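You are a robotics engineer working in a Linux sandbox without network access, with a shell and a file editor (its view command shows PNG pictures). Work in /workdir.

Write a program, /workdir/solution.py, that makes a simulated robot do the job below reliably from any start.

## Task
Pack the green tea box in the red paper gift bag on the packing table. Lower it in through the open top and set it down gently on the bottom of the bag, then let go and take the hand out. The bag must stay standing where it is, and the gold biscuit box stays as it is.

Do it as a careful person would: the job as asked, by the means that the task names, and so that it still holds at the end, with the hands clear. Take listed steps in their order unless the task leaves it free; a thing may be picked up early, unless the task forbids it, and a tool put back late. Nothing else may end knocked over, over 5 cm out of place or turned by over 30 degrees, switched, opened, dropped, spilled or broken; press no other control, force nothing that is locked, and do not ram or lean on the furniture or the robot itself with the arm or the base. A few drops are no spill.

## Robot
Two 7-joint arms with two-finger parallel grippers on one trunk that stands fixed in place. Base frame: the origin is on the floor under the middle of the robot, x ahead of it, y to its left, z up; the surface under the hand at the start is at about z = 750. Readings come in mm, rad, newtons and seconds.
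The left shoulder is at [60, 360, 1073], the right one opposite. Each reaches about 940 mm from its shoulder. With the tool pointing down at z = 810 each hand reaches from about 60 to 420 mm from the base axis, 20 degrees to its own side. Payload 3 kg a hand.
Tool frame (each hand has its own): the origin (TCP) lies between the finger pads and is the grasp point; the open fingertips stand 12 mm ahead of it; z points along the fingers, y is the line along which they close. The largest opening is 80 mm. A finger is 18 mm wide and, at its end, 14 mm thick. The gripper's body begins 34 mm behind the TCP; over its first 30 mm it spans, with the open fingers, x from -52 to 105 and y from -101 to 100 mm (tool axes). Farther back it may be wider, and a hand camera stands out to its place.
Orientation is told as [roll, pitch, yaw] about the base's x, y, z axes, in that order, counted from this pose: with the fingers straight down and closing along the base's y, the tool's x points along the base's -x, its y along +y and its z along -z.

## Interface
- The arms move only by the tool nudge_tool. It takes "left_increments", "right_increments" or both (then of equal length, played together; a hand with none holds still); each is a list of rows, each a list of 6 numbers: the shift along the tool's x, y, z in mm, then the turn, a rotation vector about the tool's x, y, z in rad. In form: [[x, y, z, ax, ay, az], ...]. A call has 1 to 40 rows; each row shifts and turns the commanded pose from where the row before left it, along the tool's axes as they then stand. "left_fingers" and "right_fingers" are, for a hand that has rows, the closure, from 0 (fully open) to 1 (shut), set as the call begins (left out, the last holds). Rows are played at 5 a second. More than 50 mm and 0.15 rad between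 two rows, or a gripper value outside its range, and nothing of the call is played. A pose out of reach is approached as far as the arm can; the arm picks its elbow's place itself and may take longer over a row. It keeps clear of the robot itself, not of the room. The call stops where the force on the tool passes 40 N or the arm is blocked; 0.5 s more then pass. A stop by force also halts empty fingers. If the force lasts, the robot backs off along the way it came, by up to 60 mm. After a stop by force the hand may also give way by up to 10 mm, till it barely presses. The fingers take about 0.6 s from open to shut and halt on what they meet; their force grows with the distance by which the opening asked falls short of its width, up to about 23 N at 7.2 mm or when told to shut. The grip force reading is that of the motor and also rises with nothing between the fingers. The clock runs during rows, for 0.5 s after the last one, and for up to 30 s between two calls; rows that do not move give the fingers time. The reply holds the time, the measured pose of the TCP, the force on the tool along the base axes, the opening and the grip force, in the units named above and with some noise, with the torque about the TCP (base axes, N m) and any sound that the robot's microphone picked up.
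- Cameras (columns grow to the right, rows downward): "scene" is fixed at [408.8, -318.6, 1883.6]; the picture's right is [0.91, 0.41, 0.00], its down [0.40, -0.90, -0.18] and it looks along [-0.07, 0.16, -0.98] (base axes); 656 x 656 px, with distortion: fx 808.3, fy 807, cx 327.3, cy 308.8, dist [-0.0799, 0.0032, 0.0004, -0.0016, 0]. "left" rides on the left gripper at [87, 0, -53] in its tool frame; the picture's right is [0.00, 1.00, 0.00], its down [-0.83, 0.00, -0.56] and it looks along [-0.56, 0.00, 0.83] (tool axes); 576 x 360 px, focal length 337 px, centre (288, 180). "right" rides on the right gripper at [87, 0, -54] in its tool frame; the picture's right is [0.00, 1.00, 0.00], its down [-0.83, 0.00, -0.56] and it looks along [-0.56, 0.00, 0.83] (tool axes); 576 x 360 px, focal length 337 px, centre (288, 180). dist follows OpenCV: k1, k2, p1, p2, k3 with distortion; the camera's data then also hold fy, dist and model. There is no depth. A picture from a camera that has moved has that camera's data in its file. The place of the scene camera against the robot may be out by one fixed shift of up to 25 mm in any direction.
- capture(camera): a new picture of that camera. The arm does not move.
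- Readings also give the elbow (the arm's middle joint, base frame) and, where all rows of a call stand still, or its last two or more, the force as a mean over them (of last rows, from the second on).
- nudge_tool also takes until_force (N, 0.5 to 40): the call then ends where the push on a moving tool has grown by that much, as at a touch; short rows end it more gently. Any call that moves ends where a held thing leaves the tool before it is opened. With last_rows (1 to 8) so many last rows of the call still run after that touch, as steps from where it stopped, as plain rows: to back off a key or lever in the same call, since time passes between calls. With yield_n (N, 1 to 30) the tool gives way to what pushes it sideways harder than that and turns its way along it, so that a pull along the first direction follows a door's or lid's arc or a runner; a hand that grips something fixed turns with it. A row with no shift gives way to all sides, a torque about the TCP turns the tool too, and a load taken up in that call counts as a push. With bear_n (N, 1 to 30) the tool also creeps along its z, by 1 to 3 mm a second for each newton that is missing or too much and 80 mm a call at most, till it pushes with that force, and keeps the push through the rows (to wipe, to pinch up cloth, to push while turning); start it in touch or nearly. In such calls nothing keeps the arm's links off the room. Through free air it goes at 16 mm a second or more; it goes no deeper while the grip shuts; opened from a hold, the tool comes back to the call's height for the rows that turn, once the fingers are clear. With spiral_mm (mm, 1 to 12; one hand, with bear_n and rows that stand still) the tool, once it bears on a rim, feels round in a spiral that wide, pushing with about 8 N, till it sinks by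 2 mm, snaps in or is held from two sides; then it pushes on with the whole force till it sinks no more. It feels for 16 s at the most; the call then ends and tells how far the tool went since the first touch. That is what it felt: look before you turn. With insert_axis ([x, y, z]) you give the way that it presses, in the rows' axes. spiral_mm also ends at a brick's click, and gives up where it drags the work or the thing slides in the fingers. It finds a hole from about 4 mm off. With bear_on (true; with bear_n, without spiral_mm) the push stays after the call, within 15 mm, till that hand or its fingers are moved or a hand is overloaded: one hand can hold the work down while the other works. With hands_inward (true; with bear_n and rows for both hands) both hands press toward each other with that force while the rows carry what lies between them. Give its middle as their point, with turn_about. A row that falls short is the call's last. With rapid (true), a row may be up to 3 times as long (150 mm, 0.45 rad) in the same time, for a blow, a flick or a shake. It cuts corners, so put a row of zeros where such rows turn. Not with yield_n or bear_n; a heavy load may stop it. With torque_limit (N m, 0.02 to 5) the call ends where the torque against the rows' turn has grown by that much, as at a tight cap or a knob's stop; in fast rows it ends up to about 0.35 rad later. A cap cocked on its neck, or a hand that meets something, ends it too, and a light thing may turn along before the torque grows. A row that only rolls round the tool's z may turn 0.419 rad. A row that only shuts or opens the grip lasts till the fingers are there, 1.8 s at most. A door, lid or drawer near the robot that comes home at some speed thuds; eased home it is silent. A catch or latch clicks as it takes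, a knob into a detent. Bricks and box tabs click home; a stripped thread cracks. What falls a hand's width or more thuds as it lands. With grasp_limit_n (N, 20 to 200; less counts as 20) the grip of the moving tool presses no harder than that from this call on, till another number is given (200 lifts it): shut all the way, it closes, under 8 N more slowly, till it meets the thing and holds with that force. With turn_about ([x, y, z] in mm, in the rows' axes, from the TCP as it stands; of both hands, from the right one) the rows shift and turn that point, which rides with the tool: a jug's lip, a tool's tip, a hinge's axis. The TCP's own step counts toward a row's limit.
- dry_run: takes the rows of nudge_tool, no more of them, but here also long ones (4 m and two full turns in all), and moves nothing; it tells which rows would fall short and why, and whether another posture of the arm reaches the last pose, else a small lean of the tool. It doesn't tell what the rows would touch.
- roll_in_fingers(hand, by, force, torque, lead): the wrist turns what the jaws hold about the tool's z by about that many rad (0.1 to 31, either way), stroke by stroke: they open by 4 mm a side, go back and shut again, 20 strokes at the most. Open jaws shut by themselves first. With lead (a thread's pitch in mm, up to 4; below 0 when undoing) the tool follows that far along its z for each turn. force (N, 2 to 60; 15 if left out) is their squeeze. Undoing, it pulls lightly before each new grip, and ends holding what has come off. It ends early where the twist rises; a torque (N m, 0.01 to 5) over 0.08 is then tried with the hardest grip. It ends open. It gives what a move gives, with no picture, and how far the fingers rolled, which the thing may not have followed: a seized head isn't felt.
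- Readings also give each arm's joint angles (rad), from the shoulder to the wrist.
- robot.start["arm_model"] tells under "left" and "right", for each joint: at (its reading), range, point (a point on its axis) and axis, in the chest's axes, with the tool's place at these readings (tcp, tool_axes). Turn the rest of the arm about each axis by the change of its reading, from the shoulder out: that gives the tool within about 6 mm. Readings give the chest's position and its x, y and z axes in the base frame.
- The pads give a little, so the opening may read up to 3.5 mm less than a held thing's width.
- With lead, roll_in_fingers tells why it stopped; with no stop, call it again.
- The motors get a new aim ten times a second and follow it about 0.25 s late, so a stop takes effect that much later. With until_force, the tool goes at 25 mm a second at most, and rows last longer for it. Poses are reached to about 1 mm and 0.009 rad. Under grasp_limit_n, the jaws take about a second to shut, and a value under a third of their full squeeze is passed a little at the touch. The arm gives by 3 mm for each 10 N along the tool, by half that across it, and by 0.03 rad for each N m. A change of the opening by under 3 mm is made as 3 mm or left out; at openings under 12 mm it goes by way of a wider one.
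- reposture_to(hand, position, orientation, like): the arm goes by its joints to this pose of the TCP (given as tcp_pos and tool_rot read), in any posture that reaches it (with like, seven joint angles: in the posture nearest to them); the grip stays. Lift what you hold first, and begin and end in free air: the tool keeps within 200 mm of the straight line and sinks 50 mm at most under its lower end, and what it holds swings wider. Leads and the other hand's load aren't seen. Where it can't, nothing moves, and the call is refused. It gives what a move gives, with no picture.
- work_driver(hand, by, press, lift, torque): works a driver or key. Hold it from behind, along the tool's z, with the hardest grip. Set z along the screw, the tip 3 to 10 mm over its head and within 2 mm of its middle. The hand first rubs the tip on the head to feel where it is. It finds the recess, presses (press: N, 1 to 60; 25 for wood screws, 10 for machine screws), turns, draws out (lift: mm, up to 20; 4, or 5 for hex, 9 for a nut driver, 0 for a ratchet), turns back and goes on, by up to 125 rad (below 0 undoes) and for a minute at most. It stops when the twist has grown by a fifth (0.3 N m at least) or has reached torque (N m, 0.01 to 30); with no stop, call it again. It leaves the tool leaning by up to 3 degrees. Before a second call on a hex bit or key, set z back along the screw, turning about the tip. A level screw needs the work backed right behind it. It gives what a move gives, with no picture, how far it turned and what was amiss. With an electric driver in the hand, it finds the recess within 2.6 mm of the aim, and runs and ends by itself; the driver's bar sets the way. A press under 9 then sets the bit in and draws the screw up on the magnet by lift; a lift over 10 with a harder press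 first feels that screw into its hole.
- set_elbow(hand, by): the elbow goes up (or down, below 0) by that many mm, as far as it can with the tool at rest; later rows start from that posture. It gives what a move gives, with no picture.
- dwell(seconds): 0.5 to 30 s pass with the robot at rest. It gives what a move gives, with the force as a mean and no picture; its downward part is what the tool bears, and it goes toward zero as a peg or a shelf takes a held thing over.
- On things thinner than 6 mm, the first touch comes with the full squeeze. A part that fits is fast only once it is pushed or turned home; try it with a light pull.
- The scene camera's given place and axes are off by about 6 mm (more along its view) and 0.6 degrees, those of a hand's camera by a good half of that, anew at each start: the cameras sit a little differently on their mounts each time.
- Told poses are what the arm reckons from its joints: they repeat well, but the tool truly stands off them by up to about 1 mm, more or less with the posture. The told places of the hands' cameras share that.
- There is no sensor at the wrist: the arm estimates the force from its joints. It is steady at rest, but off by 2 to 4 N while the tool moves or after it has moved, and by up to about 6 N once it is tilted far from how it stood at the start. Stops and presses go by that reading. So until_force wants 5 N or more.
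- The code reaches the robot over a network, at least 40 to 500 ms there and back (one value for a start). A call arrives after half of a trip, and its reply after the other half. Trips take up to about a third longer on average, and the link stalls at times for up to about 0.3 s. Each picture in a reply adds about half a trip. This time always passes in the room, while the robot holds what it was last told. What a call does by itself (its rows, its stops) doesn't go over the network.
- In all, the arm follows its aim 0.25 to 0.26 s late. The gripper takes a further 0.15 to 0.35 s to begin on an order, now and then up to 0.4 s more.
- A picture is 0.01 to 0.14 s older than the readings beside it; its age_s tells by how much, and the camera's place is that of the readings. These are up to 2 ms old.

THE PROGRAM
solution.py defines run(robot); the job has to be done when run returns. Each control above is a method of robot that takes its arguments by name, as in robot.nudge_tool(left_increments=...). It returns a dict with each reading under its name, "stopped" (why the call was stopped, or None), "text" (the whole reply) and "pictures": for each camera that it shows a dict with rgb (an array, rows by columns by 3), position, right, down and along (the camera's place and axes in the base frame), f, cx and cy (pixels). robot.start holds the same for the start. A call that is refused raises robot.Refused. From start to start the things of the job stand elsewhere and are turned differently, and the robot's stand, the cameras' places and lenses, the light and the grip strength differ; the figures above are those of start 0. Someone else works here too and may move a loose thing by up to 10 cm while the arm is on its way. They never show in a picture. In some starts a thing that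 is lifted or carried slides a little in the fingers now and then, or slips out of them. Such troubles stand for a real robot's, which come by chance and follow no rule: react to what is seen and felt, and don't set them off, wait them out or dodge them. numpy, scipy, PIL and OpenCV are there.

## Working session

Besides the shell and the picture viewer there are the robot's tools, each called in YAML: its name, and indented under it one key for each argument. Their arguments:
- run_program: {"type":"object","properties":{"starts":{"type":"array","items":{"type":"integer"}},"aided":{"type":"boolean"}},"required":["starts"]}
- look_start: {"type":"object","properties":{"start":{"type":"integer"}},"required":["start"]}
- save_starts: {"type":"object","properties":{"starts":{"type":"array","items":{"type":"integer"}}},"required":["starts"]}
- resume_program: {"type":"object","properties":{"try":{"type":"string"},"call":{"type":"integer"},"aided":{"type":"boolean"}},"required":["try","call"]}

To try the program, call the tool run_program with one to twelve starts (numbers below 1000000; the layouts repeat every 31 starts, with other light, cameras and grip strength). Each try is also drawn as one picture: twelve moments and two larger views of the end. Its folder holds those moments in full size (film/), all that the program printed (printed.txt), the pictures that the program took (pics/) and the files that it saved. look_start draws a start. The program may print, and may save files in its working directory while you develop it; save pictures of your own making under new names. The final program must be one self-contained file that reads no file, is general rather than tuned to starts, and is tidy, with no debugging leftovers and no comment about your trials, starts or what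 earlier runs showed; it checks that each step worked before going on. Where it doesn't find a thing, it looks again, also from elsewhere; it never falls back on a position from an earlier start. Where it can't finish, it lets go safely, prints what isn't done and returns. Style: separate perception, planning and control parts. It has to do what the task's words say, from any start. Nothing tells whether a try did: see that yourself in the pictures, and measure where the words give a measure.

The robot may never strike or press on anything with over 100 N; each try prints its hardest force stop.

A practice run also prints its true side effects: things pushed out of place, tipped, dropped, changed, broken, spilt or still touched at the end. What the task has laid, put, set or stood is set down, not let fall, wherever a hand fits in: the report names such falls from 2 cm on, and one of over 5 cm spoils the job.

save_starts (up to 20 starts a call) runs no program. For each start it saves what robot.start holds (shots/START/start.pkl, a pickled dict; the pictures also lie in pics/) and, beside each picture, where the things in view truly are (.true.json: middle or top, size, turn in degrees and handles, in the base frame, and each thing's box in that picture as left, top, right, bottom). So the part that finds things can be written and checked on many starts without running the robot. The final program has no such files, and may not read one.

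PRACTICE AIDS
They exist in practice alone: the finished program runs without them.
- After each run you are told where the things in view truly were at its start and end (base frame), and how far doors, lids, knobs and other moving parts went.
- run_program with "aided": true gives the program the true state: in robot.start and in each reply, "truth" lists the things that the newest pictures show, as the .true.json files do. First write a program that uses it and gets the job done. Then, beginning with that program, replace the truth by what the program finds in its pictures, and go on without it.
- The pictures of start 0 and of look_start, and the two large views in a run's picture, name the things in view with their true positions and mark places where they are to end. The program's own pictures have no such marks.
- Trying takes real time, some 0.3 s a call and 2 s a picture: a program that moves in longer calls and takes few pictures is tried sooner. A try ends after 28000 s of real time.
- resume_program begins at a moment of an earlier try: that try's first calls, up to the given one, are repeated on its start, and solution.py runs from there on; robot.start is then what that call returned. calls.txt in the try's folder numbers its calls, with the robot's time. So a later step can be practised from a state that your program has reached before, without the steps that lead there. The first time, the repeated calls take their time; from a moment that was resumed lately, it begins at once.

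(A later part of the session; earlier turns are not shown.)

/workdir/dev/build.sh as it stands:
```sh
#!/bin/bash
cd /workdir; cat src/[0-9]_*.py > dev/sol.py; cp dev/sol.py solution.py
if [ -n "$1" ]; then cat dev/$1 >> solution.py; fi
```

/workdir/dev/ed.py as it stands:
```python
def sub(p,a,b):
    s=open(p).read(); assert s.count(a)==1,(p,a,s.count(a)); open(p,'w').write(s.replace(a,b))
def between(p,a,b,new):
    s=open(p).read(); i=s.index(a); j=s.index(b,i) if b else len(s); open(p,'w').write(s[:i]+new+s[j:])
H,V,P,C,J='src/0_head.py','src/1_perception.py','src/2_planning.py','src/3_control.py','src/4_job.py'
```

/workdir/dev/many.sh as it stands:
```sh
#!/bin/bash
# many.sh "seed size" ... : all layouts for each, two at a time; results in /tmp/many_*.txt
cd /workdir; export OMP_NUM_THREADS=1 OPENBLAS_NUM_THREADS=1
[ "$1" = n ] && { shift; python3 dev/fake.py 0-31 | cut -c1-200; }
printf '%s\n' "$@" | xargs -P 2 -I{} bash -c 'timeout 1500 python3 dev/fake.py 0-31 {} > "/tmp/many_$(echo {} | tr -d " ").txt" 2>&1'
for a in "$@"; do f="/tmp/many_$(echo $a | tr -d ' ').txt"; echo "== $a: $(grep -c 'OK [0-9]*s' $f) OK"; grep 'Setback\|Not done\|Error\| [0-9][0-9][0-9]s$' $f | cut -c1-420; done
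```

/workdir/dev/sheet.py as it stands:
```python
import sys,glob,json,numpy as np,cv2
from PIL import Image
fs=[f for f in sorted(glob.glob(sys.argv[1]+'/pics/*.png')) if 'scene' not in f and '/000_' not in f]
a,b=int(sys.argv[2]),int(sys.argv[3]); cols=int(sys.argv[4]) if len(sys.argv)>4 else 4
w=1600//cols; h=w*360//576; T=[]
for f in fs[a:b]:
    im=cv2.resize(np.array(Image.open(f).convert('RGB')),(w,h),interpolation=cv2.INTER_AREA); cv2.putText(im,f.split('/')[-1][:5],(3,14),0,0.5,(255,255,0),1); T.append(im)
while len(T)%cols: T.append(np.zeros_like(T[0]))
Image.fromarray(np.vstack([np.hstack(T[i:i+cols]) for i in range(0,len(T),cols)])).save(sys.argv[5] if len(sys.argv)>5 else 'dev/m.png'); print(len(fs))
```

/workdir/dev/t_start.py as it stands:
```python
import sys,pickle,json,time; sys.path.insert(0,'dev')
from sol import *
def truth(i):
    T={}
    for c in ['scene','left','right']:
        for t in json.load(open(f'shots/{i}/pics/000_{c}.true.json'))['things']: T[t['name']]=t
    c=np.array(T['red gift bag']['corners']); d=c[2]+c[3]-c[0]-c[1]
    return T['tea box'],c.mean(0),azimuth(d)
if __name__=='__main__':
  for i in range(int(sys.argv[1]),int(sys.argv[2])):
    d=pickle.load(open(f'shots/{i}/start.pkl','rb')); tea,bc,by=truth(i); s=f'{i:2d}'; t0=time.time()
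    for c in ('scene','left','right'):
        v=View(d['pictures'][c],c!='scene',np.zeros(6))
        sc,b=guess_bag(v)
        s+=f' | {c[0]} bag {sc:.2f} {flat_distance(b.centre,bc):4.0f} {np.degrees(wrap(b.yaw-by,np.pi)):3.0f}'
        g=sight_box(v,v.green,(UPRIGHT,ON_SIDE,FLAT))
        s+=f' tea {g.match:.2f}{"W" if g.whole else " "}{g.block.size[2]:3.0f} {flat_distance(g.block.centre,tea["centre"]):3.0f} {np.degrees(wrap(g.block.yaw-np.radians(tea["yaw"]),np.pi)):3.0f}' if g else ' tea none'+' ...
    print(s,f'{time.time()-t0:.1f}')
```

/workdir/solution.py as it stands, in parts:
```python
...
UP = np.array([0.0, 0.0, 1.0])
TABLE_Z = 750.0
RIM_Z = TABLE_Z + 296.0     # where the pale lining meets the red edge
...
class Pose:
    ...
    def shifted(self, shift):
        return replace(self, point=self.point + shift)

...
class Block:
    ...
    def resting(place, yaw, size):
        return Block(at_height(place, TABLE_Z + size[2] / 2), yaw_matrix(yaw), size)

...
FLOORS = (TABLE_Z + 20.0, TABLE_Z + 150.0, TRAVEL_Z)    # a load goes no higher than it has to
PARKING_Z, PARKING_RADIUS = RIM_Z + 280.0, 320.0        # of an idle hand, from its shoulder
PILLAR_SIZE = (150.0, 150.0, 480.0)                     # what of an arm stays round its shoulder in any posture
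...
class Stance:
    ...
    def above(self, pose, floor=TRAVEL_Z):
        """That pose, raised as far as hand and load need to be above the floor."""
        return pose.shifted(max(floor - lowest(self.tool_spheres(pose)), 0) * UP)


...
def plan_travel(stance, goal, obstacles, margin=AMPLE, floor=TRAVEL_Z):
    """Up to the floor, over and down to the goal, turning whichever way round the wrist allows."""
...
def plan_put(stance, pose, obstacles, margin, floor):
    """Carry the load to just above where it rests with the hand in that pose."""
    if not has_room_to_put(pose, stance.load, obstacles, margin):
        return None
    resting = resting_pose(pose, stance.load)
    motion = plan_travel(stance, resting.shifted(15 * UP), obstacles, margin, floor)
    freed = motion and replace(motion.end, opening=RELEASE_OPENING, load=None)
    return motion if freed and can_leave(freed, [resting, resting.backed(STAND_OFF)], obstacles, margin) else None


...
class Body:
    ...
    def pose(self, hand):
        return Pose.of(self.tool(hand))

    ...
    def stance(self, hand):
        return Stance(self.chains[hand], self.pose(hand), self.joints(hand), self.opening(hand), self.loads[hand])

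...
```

```bash
cd /workdir && python3 - <<'E'
import sys; sys.path.insert(0,'dev')
from ed import *
sub(P,"""PARKING_Z, PARKING_RADIUS = RIM_Z""","""SLIDE_FLOOR = TABLE_Z + 35.0        # lower down, a load that has slid in the fingers may meet the table
PARKING_Z, PARKING_RADIUS = RIM_Z""")
sub(P,'''    """Carry the load to just above where it rests with the hand in that pose."""''','''    """Carry the load to above where it rests with the hand in that pose; the rest of the way down is felt."""''')
sub(P,"plan_travel(stance, resting.shifted(15 * UP), obstacles, margin, floor)","plan_travel(stance, stance.above(resting, min(floor, SLIDE_FLOOR)), obstacles, margin, floor)")
E
bash dev/build.sh && diff solution.py dev/solution_final_v11.py; awk 'length>120' solution.py | wc -l; cat dev/fake.py | head -100
```

```text
612d611
< SLIDE_FLOOR = TABLE_Z + 35.0        # lower down, a load that has slid in the fingers may meet the table
1008c1007
<     """Carry the load to above where it rests with the hand in that pose; the rest of the way down is felt."""
---
>     """Carry the load to just above where it rests with the hand in that pose."""
1012c1011
<     motion = plan_travel(stance, stance.above(resting, min(floor, SLIDE_FLOOR)), obstacles, margin, floor)
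---
>     motion = plan_travel(stance, resting.shifted(15 * UP), obstacles, margin, floor)
0
"""Kinematic stand-in for the robot: perception replaced by truth."""
import sys,pickle,json,time,os; sys.path.insert(0,'dev')
import sol
from sol import *
from t_start import truth
np.set_printoptions(suppress=True,linewidth=200,precision=0)
def layout(i):
    f=f'dev/lay_{i}.pkl'
    if not os.path.exists(f):
        d=pickle.load(open(f'shots/{i}/start.pkl','rb')); tea,bc,by=truth(i); S=[]
        for c in ('scene','left','right'):
            v=View(d['pictures'][c],c!='scene',np.zeros(6)); S.append(sight_box(v,v.gold,(UPRIGHT,)))
        gold=best_box(S,0.4)
        known={2:(650,-203),3:(738,230),4:(730,-70),5:(559,230),6:(784,-70),7:(528,330),8:(547,-20),9:(650,-55),10:(650,400),11:(584,-120),12:(539,-70)}
        if i in known: gold=Block.resting(known[i],np.pi/2,UPRIGHT)
        if direction(by+np.pi/2)@bc<0: by+=np.pi
        d=dict(d,pictures={})
        pickle.dump((d,bc,by,tea['centre'],np.radians(tea['yaw']),gold.centre,gold.yaw),open(f,'wb'))
    d,bc,by,tc,ty,gc,gy=pickle.load(open(f,'rb'))
    return d,Scene(Bag(at_height(bc,RIM_Z),by),Block.resting(tc,ty,UPRIGHT),Block.resting(gc,gy,UPRIGHT))
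for _i in range(40): layout(_i)
class World: pass
W=World()
class FakeView:
    def __init__(s,*a): s.green='g'; s.gold='o'
    def mounted(s,m): return s
class FakeClutter(Clutter):
    def __init__(s,views,tea):
        g=level_grid(s.CELL,TABLE_Z); p=g.reshape(-1,3); q=(p-W.origin)@W.axes; s.corner,s.rooms=g[0,0,:2],[]
        for lv in s.LEVELS[:-1]-TABLE_Z:
            bare=(q[:,0]>-300)&(q[:,0]<520)&(q[:,1]<790)&(q[:,1]>-490)&(np.linalg.norm(p-tea.centre,axis=1)<480)
            for b in W.others:
                if b.size[2]+15>lv: bare&=b.distance(p+UP)>6
            bare&=(W.bag.block.distance(p+UP)>5)&(W.gold.distance(p+UP)>15)
            bare|=tea.distance(p)<20
            s.rooms.append(s.CELL*cv2.distanceTransform(bare.reshape(g.shape[:2]).astype(np.uint8),cv2.DIST_L2,5))
sol.View=FakeView; sol.Clutter=FakeClutter; sol.fit_mount=lambda *a:np.zeros(6)
sol.guess_bag=lambda v:(1.0,W.bag); sol.fit_rim=lambda *a:RimFit(W.bag,1,1000,200)
sol.sight_box=lambda v,c,s:Sighting(W.tea if c=='g' else W.gold,1.0,True)
sol.sight_gold=lambda v:Sighting(W.gold,1.0,True)
sol.refit_box=lambda *a:Sighting(W.tea,1.0,True); sol.sight_held_box=lambda v,t,e:e
class Robot:
    class Refused(Exception): pass
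    def __init__(s,d):
        s.start=dict(d,pictures={'scene':{1:1}}); s.r=dict(d); s.b=Body(s); s.held=None; s.rows=0; s.heldrows=0
    def capture(s,camera): return {'pictures':{camera:{1:1}}}
    def reposture_to(s,hand,like,position,orientation):
        OUT.append(f"rep{np.abs(np.array(like)-s.r[hand+'_joint angles']).max():.1f}"); s.r=dict(s.r,stopped=None); s.r[hand+'_joint angles']=like; return s.r
    def nudge_tool(s,**k):
        h='left' if 'left_increments' in k else 'right'; s.b.readings=s.r; T=s.b.tool(h); q=s.b.joints(h); ch=copy(s.b.chains[h]); ch.low=ch.low-0.1; ch.high=ch.high+0.1
        r=dict(s.r,stopped=None)
        if h+'_fingers' in k:
            w=80*(1-k[h+'_fingers'])
            if w<1: w=44; s.held=(h,W.tea.seen_from(T))
            elif s.held and s.held[0]==h: W.tea=as_resting(s.held[1].carried_by(T)); s.held=None
            r[h+'_gripper_width']=w
        for row in k[h+'_increments']:
            N=Frame(T.point+T.axes@row[:3],T.axes@turn_matrix(row[3:])); q2=ch.track(q,N)
            if q2 is None or np.any((q2<ch.low)|(q2>ch.high)): print('   short'); break
            T,q=N,q2; s.rows+=1
            if s.held and s.held[0]==h:
                z=s.held[1].carried_by(T).corners[:,2].min()
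                if z<TABLE_Z+1 and k.get('until_force'): r['stopped']='touch'; break
        if k.get('until_force')==TOUCH_FORCE and not s.held: r['stopped']='touch'
        r[h+'_tcp_pos']=T.point; r[h+'_tool_rot']=Rotation.from_matrix(T.axes@TOOL_AT_ZERO).as_euler('xyz'); r[h+'_joint angles']=q
        s.r=r; return r
def show(b): return f"{b.centre[:2]} y{np.degrees(wrap(b.yaw,np.pi)):.0f} h{b.size[2]:.0f}"
class J(Job):
    def choose_step(s):
        t=time.time(); st=super().choose_step(); t=time.time()-t
        if isinstance(st,(Tip,Drag)): OUT.append(f"{type(st).__name__} {st.stroke.hand[0]} g{gap_to(st.stroke.spheres,s.scene.bystanders):.0f} {t:.0f}s"+(f" ln{np.degrees(st.stroke.end.pose.lean):.0f} {show(st.after)}" if isinstance(st,Drag) else ''))
        else:
            g=st.pick.grip; o=f"{type(st).__name__} {st.pick.approach.hand[0]} ln{np.degrees(g.lean):.0f} o{g.offset:.0f} w{g.opening:.0f} g{gap_to(st.pick.descent.spheres,s.scene.bystanders):.0f} {t:.0f}s"
            OUT.append(o)
        return st
    def tip(s,st): super().tip(st); W.tea=st.after
    def drag(s,st): super().drag(st); W.tea=st.after
    def travel(s,m,*then,pace=None):
        if m.start.load and pace: OUT.append(f"(up{max(x.load.carried_by(x.pose).corners[:,2].min() for x in m.stances)-750:.0f} d{flat_distance(m.start.pose.point,m.end.pose.point):.0f})")
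        super().travel(m,*then,pace=pace)
OUT=[]; sol.MOST_SETBACKS_IN_A_ROW=int(os.environ.get("SB",2))
def run_case(i,seed=None,size=None):
    d,sc=layout(i%31); d=dict(layout(i)[0]); W.bag,W.tea,W.gold=sc.bag,sc.tea,sc.gold
    W.axes=yaw_matrix(np.round((sc.bag.yaw+np.pi/2)/(np.pi/4))*np.pi/4); W.origin=at_height(sc.bag.centre,TABLE_Z)-(50 if i%31 in (8,24) else 0)*W.axes[:,0]
    W.others=[Block.resting(W.origin+W.axes@[x,y,0],azimuth(W.axes[:,0])+a,sz) for x,y,a,sz in ((5,615,0,(45,45,78)),(-30,485,1.5,(140,16,16)),(30,730,0,(140,110,20)),(170,715,0,(80,130,2)))]
    if seed is not None:
        rng=np.random.default_rng(seed*100+i)
        while True:
            base=sc.tea.centre+(size!=UPRIGHT)*max(rng.uniform(-0.7,0.9),0)*(sc.bag.point(0,-60,0)-sc.tea.centre)
            r=rng.uniform(20,100 if size==UPRIGHT else 160); t=Block.resting(base+r*direction(rng.uniform(0,7)),rng.uniform(0,7),size)
            if gap_to(edge_spheres(t),[W.bag.block,W.gold,*W.others])>0 and -300<((t.corners-W.origin)@W.axes)[:,0].min(): W.tea=t; break
    OUT.clear(); first=show(W.tea); sol.print=lambda *a:OUT.append(str(a[0])); t=time.time()
    J(Robot(d)).run()
    print(f"{i:2d} {first}:",' | '.join(OUT).replace('The tea box is packed in the bag.','OK'),f'{time.time()-t:.0f}s',flush=True)
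if __name__=='__main__':
    a=sys.argv[1:]; ids=[int(x) for x in a[0].split(',')] if ',' in a[0] else range(*map(int,a[0].split('-')))
    for i in ids:
        run_case(i,*((int(a[1]),{'u':UPRIGHT,'s':ON_SIDE,'f':FLAT}[a[2]]) if len(a)>1 else ()))
```

```bash
cd /workdir && time timeout 560 bash dev/many.sh n "1 u" "2 s" 2>&1 | cut -c1-260 | tail -50
```

```text
 0 [333. -70.] y-90 h130: Pack r ln22 o28 w70 g32 0s | OK 1s
 1 [813. 361.] y45 h130: rep0.6 | Pack l ln22 o28 w70 g39 0s | OK 1s
 2 [ 479. -167.] y-75 h130: Move r ln-50 o18 w70 g39 1s | (up20 d196) | Pack r ln22 o28 w70 g99 0s | OK 1s
 3 [629. 339.] y38 h130: Pack l ln22 o28 w70 g34 0s | OK 1s
 4 [454. -18.] y-41 h130: Pack r ln22 o28 w70 g37 0s | OK 0s
 5 [559. 332.] y30 h130: Pack l ln22 o28 w70 g23 0s | OK 1s
 6 [746.  35.] y-29 h130: Move r ln-20 o0 w70 g32 0s | (up20 d204) | Pack r ln22 o28 w70 g81 0s | OK 1s
 7 [378. 330.] y-90 h130: Pack r ln22 o28 w70 g17 0s | OK 1s
 8 [397. -20.] y-90 h130: Pack r ln22 o28 w70 g28 0s | OK 1s
 9 [638. 140.] y-45 h130: Move r ln0 o0 w70 g87 11s | (up20 d90) | Pack r ln22 o28 w70 g55 0s | OK 11s
10 [731. 359.] y-70 h130: Pack l ln22 o28 w70 g17 0s | OK 1s
11 [ 453. -154.] y70 h130: Move r ln-35 o18 w70 g15 13s | (up20 d56) | Pack r ln22 o28 w70 g26 0s | OK 14s
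12 [470. -90.] y86 h130: Move r ln-20 o18 w54 g1 8s | (up20 d143) | Pack r ln22 o28 w70 g64 0s | rep0.4 | OK 9s
13 [634.  85.] y37 h130: Pack r ln22 o28 w70 g36 0s | OK 1s
14 [480.  -5.] y32 h130: Pack r ln22 o28 w70 g68 0s | OK 1s
15 [582.  55.] y-56 h130: Pack r ln22 o28 w70 g83 0s | OK 1s
16 [584. 335.] y15 h130: Pack l ln22 o28 w54 g12 1s | OK 1s
17 [589. -96.] y69 h130: Move r ln-20 o18 w70 g13 16s | (up20 d104) | Pack r ln22 o28 w70 g27 0s | OK 16s
18 [567.  50.] y-25 h130: Pack r ln22 o28 w70 g52 0s | OK 1s
19 [493. 326.] y-70 h130: Move l ln-35 o0 w70 g39 1s | (up20 d260) | Pack l ln22 o28 w70 g79 0s | OK 2s
20 [ 319. -120.] y-90 h130: Pack r ln22 o28 w70 g40 0s | rep0.3 | OK 1s
21 [566. 319.] y16 h130: Pack l ln22 o28 w70 g60 0s | OK 1s
22 [632.   4.] y43 h130: Pack r ln22 o28 w70 g28 0s | OK 1s
23 [591. 124.] y88 h130: Pack r ln22 o28 w70 g51 0s | OK 1s
24 [515. 140.] y67 h130: Move l ln20 o0 w54 g9 2s | (up20 d150) | Pack r ln22 o28 w70 g43 0s | OK 2s
25 [356. 330.] y-90 h130: Pack r ln22 o28 w70 g27 0s | OK 1s
26 [331. -70.] y-90 h130: Pack r ln22 o28 w70 g32 0s | OK 1s
27 [ 314. -120.] y-90 h130: Pack r ln22 o28 w70 g46 0s | rep0.2 | OK 1s
28 [538. 642.] y-83 h130: Pack l ln22 o28 w70 g21 0s | OK 1s
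29 [593. -32.] y65 h130: Pack r ln22 o28 w70 g21 0s | rep0.3 | OK 1s
30 [524. -60.] y-26 h130: Move r ln0 o-35 w70 g13 13s | (up20 d99) | Pack r ln22 o28 w70 g25 0s | OK 13s
real	9m20.004s
user	3m0.252s
sys	0m2.930s
```

```bash
cd /workdir && pkill -f dev/fake.py; for f in /tmp/many_1u.txt /tmp/many_2s.txt; do echo $f $(wc -l < $f) lines $(grep -c 'OK [0-9]*s' $f) OK; grep 'Setback\|Not done\|Error' $f | cut -c1-300; done
```

```text
/tmp/many_1u.txt 31 lines 31 OK
/tmp/many_2s.txt 24 lines 24 OK
```

run_program:
  starts: [182,183,184,185,186,187,188,189,190,191,192,193]

```text
start 182: the program ran to its end; ended at 482 s after 209 calls; force stops 0; side effects: gift tipped; gift was pushed out of place; picture: runs/053_start182/film.png
truly, at the start (base frame, mm): tea box middle [314.0, -120.0, 815.0], turned -90.0 degrees; red gift bag middle [501.0, -400.0, 883.0]; red cord middle [437.0, -396.0, 1009.0]
truly, at the end (base frame, mm): tea box middle [506.0, -18.0, 793.0], turned 119.0 degrees; red gift bag middle [501.0, -400.0, 883.0]; biscuit box middle [560.0, -121.0, 772.0], turned -89.0 degrees; marker pen middle [481.0, 126.0, 760.0], turned -88.0 degrees; rubber stamp middle [500.0, 215.0, 789.0], turned -85.0 degrees
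Setback: the box slipped out of the fingers.
Setback: the box slipped out of the fingers.
Setback: the tea box has moved.
Setback: the tea box has moved.
Setback: the tea box has moved.
Setback: the tea box has moved.
Setback: the tea box has moved.
Setback: the tea box has moved.
Not done: the tea box is not packed in the bag.

start 183: the program ran to its end; ended at 78 s after 25 calls; force stops 0; side effects: none; picture: runs/053_start183/film.png
truly, at the start (base frame, mm): tea box middle [538.0, 642.0, 815.0], turned -83.0 degrees; red gift bag middle [501.0, 250.0, 883.0]; red cord middle [437.0, 254.0, 1009.0]
truly, at the end (base frame, mm): tea box middle [484.0, 196.0, 816.0], turned -178.0 degrees; red gift bag middle [502.0, 250.0, 883.0]; red cord middle [437.0, 254.0, 1009.0]
The tea box is packed in the bag.

start 184: the program ran to its end; ended at 378 s after 124 calls; force stops 0; side effects: marker black was pushed out of place; picture: runs/053_start184/film.png
truly, at the start (base frame, mm): tea box middle [593.0, -32.0, 815.0], turned 65.0 degrees; red gift bag middle [501.0, -350.0, 883.0]; red cord middle [437.0, -346.0, 1009.0]
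truly, at the end (base frame, mm): tea box middle [492.0, -298.0, 816.0], turned 172.0 degrees; red gift bag middle [501.0, -350.0, 883.0]; red cord middle [437.0, -347.0, 1009.0]
Setback: the box slipped out of the fingers.
Setback: the box slipped out of the fingers.
The tea box is packed in the bag.

start 185: the program ran to its end; ended at 167 s after 53 calls; force stops 0; side effects: none; picture: runs/053_start185/film.png
truly, at the start (base frame, mm): tea box middle [524.0, -60.0, 815.0], turned -26.0 degrees; red gift bag middle [501.0, -350.0, 883.0]; red cord middle [437.0, -346.0, 1009.0]
truly, at the end (base frame, mm): tea box middle [496.0, -298.0, 816.0], turned 172.0 degrees; red gift bag middle [503.0, -350.0, 883.0]; red cord middle [439.0, -347.0, 1010.0]
Setback: the box slipped out of the fingers.
The tea box is packed in the bag.

start 186: the program ran to its end; ended at 122 s after 41 calls; force stops 0; side effects: none; picture: runs/053_start186/film.png
truly, at the start (base frame, mm): tea box middle [333.0, -70.0, 815.0], turned -90.0 degrees; red gift bag middle [501.0, -350.0, 883.0]; red cord middle [437.0, -346.0, 1009.0]
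truly, at the end (base frame, mm): tea box middle [492.0, -294.0, 816.0], turned -8.0 degrees; red gift bag middle [503.0, -350.0, 883.0]; red cord middle [438.0, -346.0, 1009.0]
Setback: the box slipped out of the fingers.
The tea box is packed in the bag.

start 187: the program ran to its end; ended at 431 s after 132 calls; force stops 0; side effects: none; picture: runs/053_start187/film.png
truly, at the start (base frame, mm): tea box middle [813.0, 361.0, 815.0], turned -135.0 degrees; red gift bag middle [743.0, 35.0, 883.0]; red cord middle [701.0, 83.0, 1009.0]
truly, at the end (base frame, mm): tea box middle [692.0, 10.0, 816.0], turned -43.0 degrees; red gift bag middle [743.0, 35.0, 883.0]; red cord middle [701.0, 83.0, 1009.0]; red cord middle [798.0, -26.0, 928.0]
Setback: the bag's rim could not be made out.
Setback: the box slipped out of the fingers.
The tea box is packed in the bag.

start 188: the program ran to its end; ended at 739 s after 261 calls; force stops 0; side effects: none; picture: runs/053_start188/film.png
truly, at the start (base frame, mm): tea box middle [479.0, -167.0, 815.0], turned -75.0 degrees; red gift bag middle [501.0, -400.0, 883.0]; red cord middle [437.0, -396.0, 1009.0]
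truly, at the end (base frame, mm): tea box middle [487.0, -452.0, 816.0], turned -178.0 degrees; red gift bag middle [502.0, -400.0, 883.0]; red cord middle [437.0, -396.0, 1009.0]
Setback: the box slipped out of the fingers.
Setback: the box slipped out of the fingers.
Setback: the box slipped out of the fingers.
Setback: the box slipped out of the fingers.
Setback: the box slipped out of the fingers.
Setback: the box slipped out of the fingers.
The tea box is packed in the bag.

start 189: the program ran to its end; ended at 91 s after 25 calls; force stops 0; side effects: none; picture: runs/053_start189/film.png
truly, at the start (base frame, mm): tea box middle [629.0, 339.0, 815.0], turned -142.0 degrees; red gift bag middle [501.0, -50.0, 883.0]; red cord middle [437.0, -46.0, 1009.0]
truly, at the end (base frame, mm): tea box middle [493.0, 4.0, 816.0], turned -8.0 degrees; red gift bag middle [503.0, -50.0, 883.0]; red cord middle [439.0, -46.0, 1009.0]
The tea box is packed in the bag.

start 190: the program ran to its end; ended at 72 s after 23 calls; force stops 0; side effects: none; picture: runs/053_start190/film.png
truly, at the start (base frame, mm): tea box middle [454.0, -18.0, 815.0], turned -41.0 degrees; red gift bag middle [501.0, -350.0, 883.0]; red cord middle [437.0, -346.0, 1009.0]
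truly, at the end (base frame, mm): tea box middle [493.0, -294.0, 816.0], turned -8.0 degrees; red gift bag middle [502.0, -350.0, 883.0]; red cord middle [437.0, -346.0, 1009.0]
The tea box is packed in the bag.

start 191: the program ran to its end; ended at 89 s after 25 calls; force stops 0; side effects: none; picture: runs/053_start191/film.png
truly, at the start (base frame, mm): tea box middle [559.0, 332.0, 815.0], turned 30.0 degrees; red gift bag middle [501.0, -50.0, 883.0]; red cord middle [437.0, -46.0, 1009.0]
truly, at the end (base frame, mm): tea box middle [492.0, 3.0, 816.0], turned 171.0 degrees; red gift bag middle [501.0, -50.0, 883.0]; red cord middle [436.0, -47.0, 1009.0]
The tea box is packed in the bag.

start 192: the program ran to its end; ended at 116 s after 40 calls; force stops 0; side effects: none; picture: runs/053_start192/film.png
truly, at the start (base frame, mm): tea box middle [746.0, 35.0, 815.0], turned 151.0 degrees; red gift bag middle [501.0, -350.0, 883.0]; red cord middle [437.0, -346.0, 1009.0]; red cord middle [582.0, -355.0, 928.0]
truly, at the end (base frame, mm): tea box middle [491.0, -294.0, 816.0], turned -9.0 degrees; red gift bag middle [502.0, -350.0, 883.0]; red cord middle [438.0, -346.0, 1009.0]; red cord middle [583.0, -355.0, 928.0]
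The tea box is packed in the bag.

start 193: the program ran to its end; ended at 89 s after 27 calls; force stops 0; side effects: none; picture: runs/053_start193/film.png
truly, at the start (base frame, mm): tea box middle [378.0, 330.0, 815.0], turned -90.0 degrees; red gift bag middle [501.0, 50.0, 883.0]; red cord middle [437.0, 54.0, 1009.0]
truly, at the end (base frame, mm): tea box middle [483.0, -3.0, 816.0], turned 2.0 degrees; red gift bag middle [502.0, 49.0, 883.0]; red cord middle [437.0, 54.0, 1010.0]
The tea box is packed in the bag.
```

```bash
cd /workdir; cp solution.py dev/solution_final_v12.py; rm -rf dev/src_v12; cp -r src dev/src_v12; python3 dev/sheet.py runs/053_start182 0 30 5 dev/m.png && python3 dev/sheet.py runs/053_start184 0 30 5 dev/m2.png
```

```text
75
37
```

View /workdir/dev/m.png

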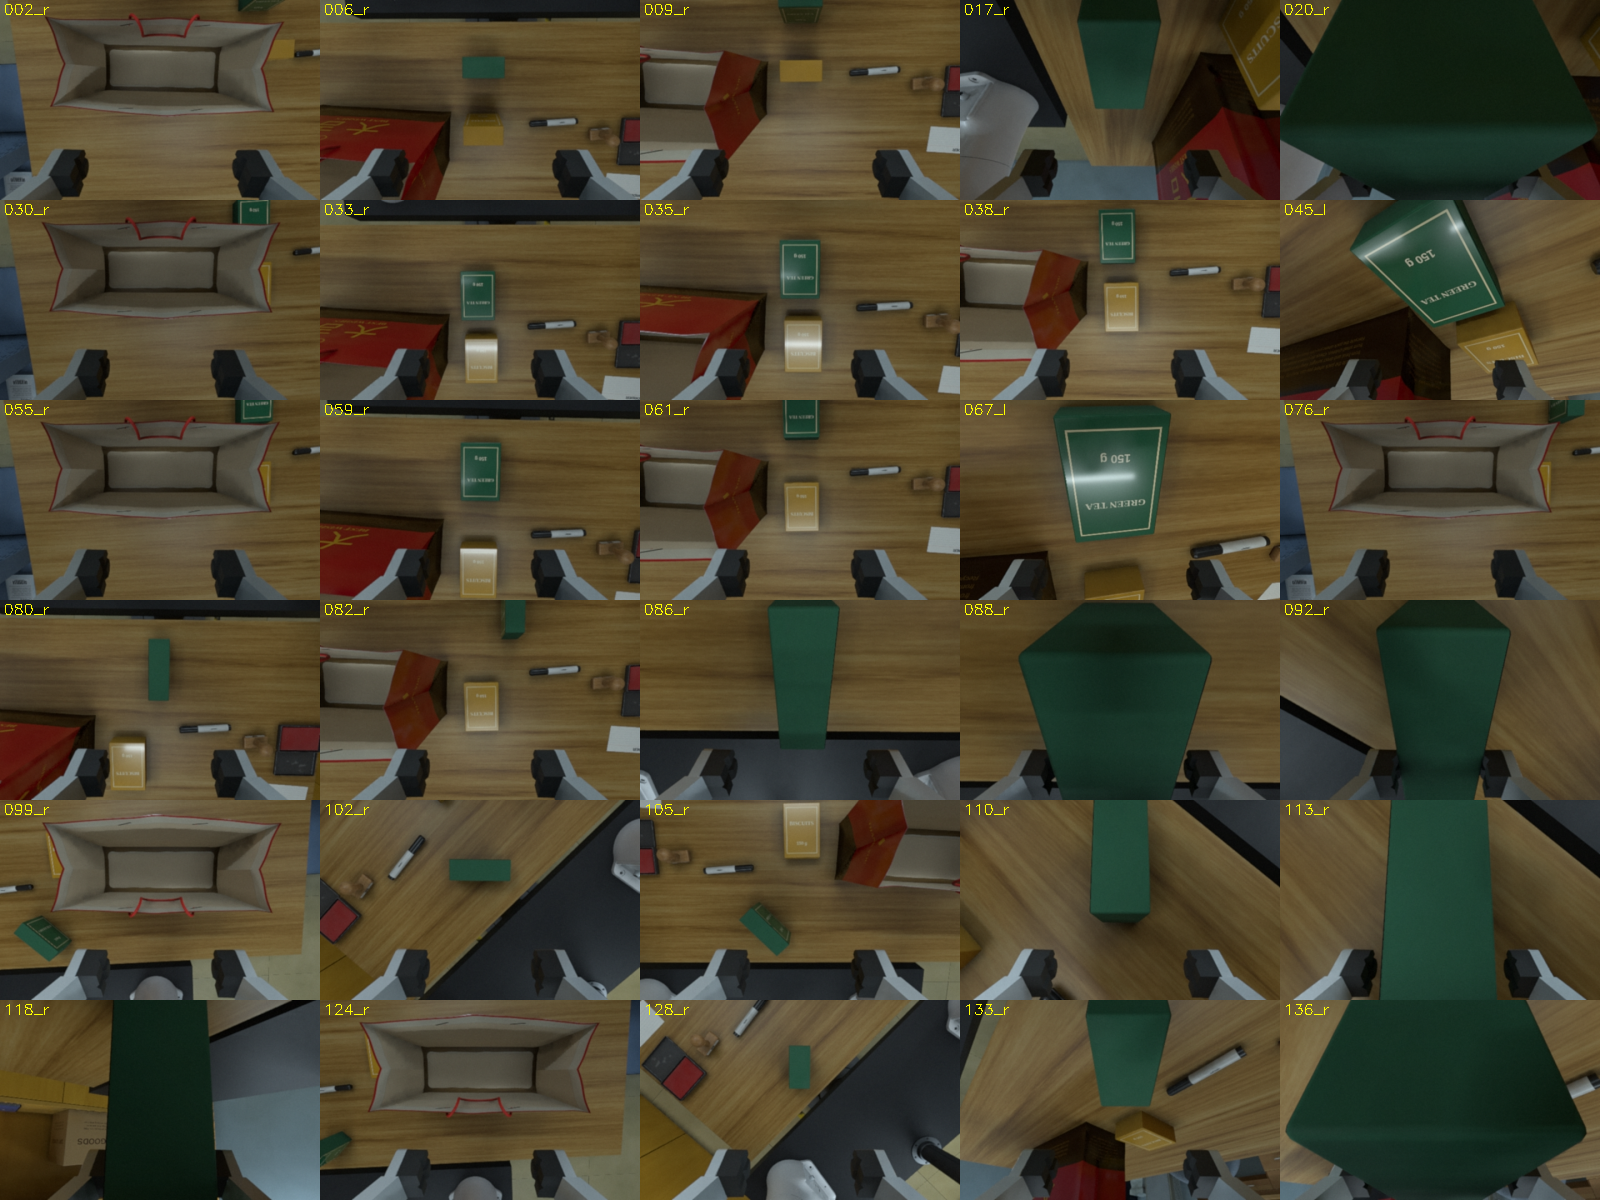

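View /workdir/dev/m2.png

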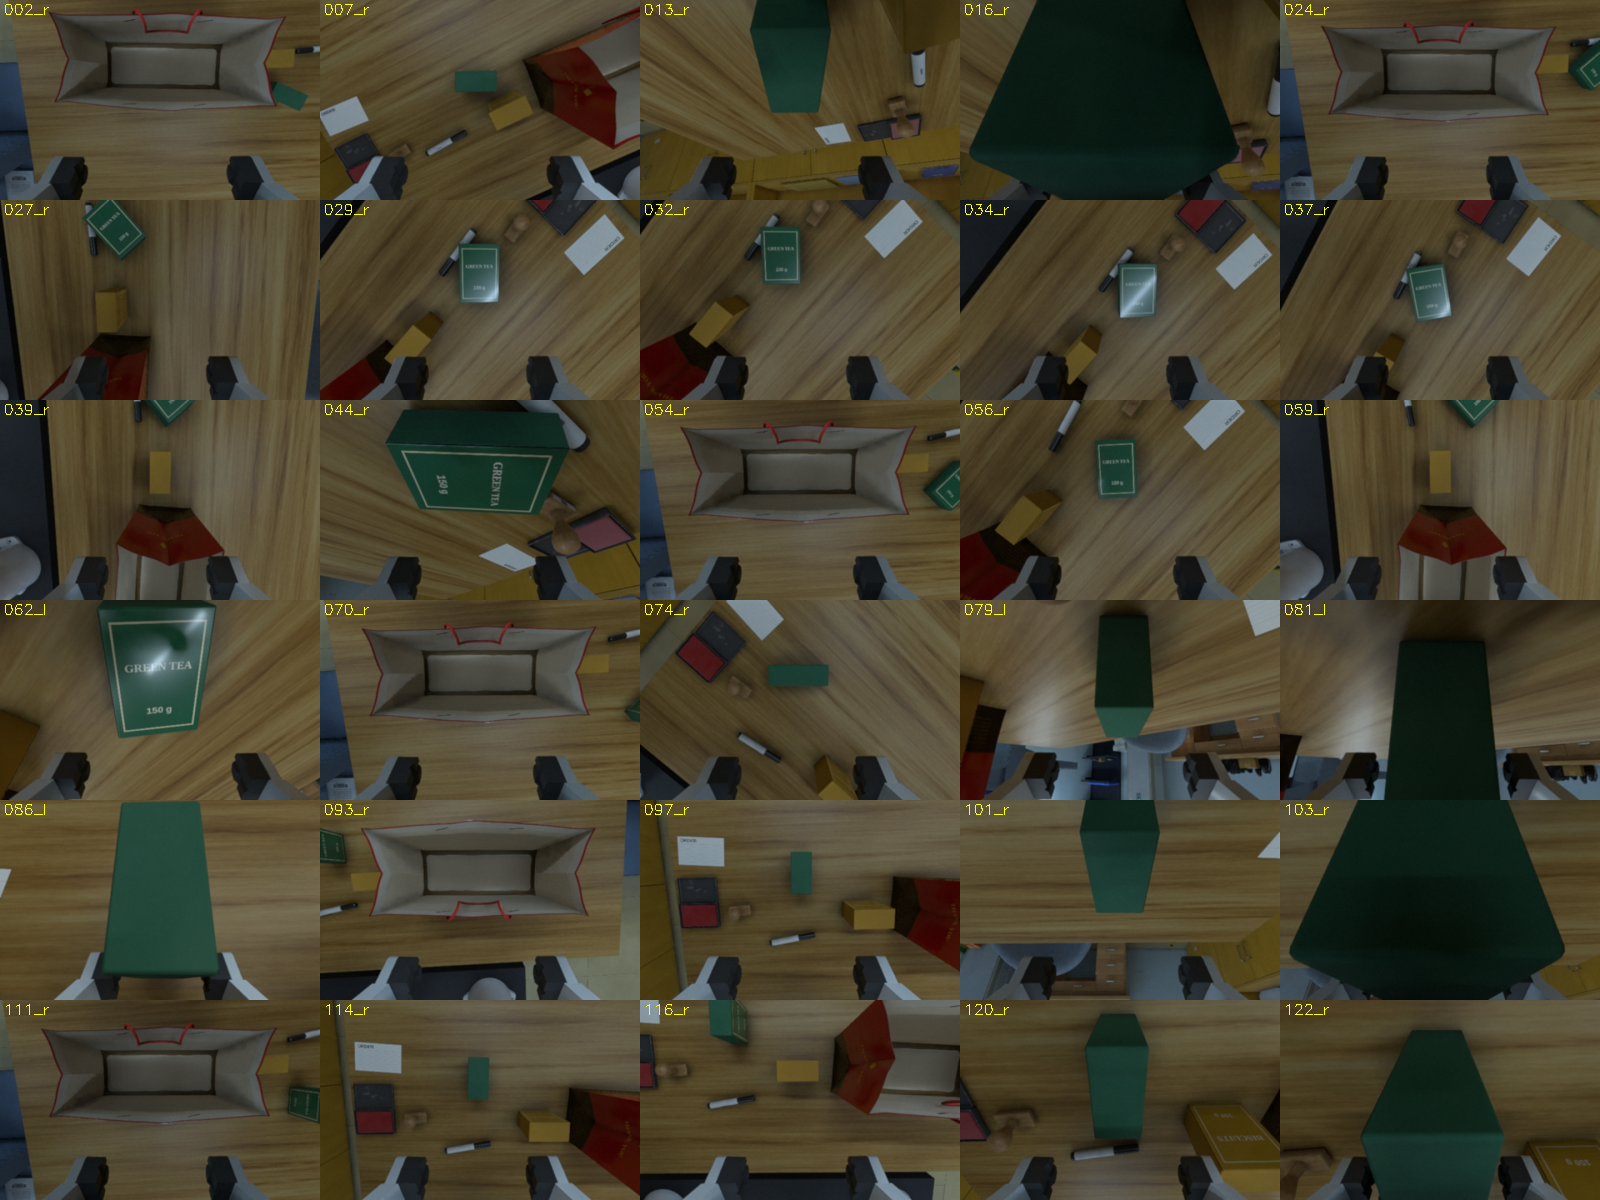

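```bash
cd /workdir && ls dev; ls runs | wc -l; grep -l "slipped" runs/*/log.txt | wc -l; grep -c "slipped" runs/*/printed.txt | awk -F: '{printf "%s:%s ", substr($1,6,12),$2}' | sed 's#/[a-z.]*:#:#g'
```

```text
build.sh
cases.py
col.py
cord.py
e_wrap.py
ed.py
fake.py
fing.py
fing2.py
fing3.py
lay.py
lay_0.pkl
lay_1.pkl
lay_10.pkl
lay_11.pkl
lay_12.pkl
lay_13.pkl
lay_14.pkl
lay_15.pkl
lay_16.pkl
lay_17.pkl
lay_18.pkl
lay_19.pkl
lay_2.pkl
lay_20.pkl
lay_21.pkl
lay_22.pkl
lay_23.pkl
lay_24.pkl
lay_25.pkl
lay_26.pkl
lay_27.pkl
lay_28.pkl
lay_29.pkl
lay_3.pkl
lay_30.pkl
lay_31.pkl
lay_32.pkl
lay_33.pkl
lay_34.pkl
lay_35.pkl
lay_36.pkl
lay_37.pkl
lay_38.pkl
lay_39.pkl
lay_4.pkl
lay_5.pkl
lay_6.pkl
lay_7.pkl
lay_8.pkl
lay_9.pkl
lg.sh
lib0.py
m.png
m2.png
m_left.png
m_right.png
m_scene.png
many.sh
mont.py
ov.py
ov2.py
ov3.py
ovh.py
par.sh
sheet.py
sol.py
sol_a.py
sol_b.py
sol_base.py
sol_c.py
sol_v10.py
sol_v8_tested.py
solution_final_v11.py
solution_final_v12.py
src_v1
src_v10
src_v11
src_v12
src_v2
src_v3
src_v4
src_v5
src_v6
src_v7
src_v8
src_v9
story.py
t_back.py
t_bagtrack.py
t_box.py
t_cl.py
t_clut.py
t_fall.py
t_fit.py
t_flat.py
t_gap.py
t_gl.py
t_gloss.py
t_green.py
t_held.py
t_hov.py
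t_l1.py
t_margin.py
t_mc.py
t_pk.py
t_plan.py
t_prof.py
t_re.py
t_rim.py
t_rough.py
t_start.py
t_top.py
t_way.py
t_why.py
tail.py
tail_drag.py
tail_drop.py
tail_flat.py
tail_shelf.py
tail_slip.py
tail_x.py
tr.py
tri.py
191
48
003_start0:0 004_start0:0 005_start0:0 006_start0:0 007_start0:0 008_start28:0 010_start1:0 011_start0:0 012_start1:0 012_start10:0 012_start11:0 012_start12:0 012_start2:2 012_start3:0 012_start4:0 012_start5:2 012_start6:0 012_start7:0 012_start8:0 012_start9:0 013_start36:0 013_start4:0 013_start5:1 013_start67:2 014_start2:0 015_start2:0 016_start2:0 017_start2:0 018_start2:0 019_start2:0 020_start2:0 021_start2:0 022_start2:0 023_start2:0 024_start2:0 025_start2:0 026_start2:0 027_start2:0 028_start1:0 029_start1:0 029_start12:0 029_start13:0 029_start14:1 029_start15:0 029_start16:0 029_start17:2 029_start18:0 029_start19:0 029_start2:1 029_start7:0 029_start9:0 031_start1:0 031_start20:1 031_start21:0 031_start22:0 031_start23:0 031_start24:0 031_start25:0 031_start26:0 031_start27:0 031_start29:0 031_start32:2 031_start63:0 032_start32:0 033_start32:0 034_start32:0 035_start32:0 036_start28:0 037_start28:0 038_start20:0 038_start32:3 039_start0:1 039_start10:1 039_start11:1 039_start3:1 039_start4:1 039_start5:3 039_start6:1 039_start8:1 040_start11:1 040_start13:1 040_start15:1 040_start16:1 040_start18:1 040_start19:1 040_start2:1 040_start21:1 040_start25:1 040_start28:1 040_start7:1 040_start9:1 041_start18:0 042_start105:1 042_start107:0 042_start110:3 042_start113:0 042_start115:1 042_start116:0 042_start117:0 042_start119:0 042_start120:0 042_start122:0 042_start123:1 042_start94:0 043_start124:0 043_start125:0 043_start126:3 043_start127:0 043_start128:0 043_start129:0 043_start130:0 043_start131:8 043_start132:0 043_start133:0 043_start134:0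 043_start135:1 044_start128:0 044_start131:0 044_start136:1 044_start137:0 044_start138:0 044_start139:0 044_start140:0 044_start141:1 044_start142:0 044_start143:0 044_start144:0 044_start145:0 045_start146:0 045_start147:0 045_start148:2 045_start149:0 045_start150:0 045_start151:1 045_start152:3 045_start153:7 045_start154:1 045_start155:0 045_start156:0 045_start157:0 047_start158:1 047_start159:0 047_start160:0 047_start161:0 047_start162:1 047_start163:0 047_start164:0 047_start165:0 047_start166:0 047_start167:10 047_start168:0 047_start169:1 049_start131:0 049_start148:1 049_start152:6 049_start153:0 049_start167:1 049_start169:3 050_start131:8 050_start148:1 050_start152:1 050_start153:1 050_start167:2 050_start169:0 051_start170:4 051_start171:0 051_start172:0 051_start173:0 051_start174:11 051_start175:0 051_start176:0 051_start177:1 051_start178:4 051_start179:0 051_start180:4 051_start181:0 052_start180:0 053_start182:2 053_start183:0 053_start184:2 053_start185:1 053_start186:1 053_start187:1 053_start188:6 053_start189:0 053_start190:0 053_start191:0 053_start192:0 053_start193:0 
```

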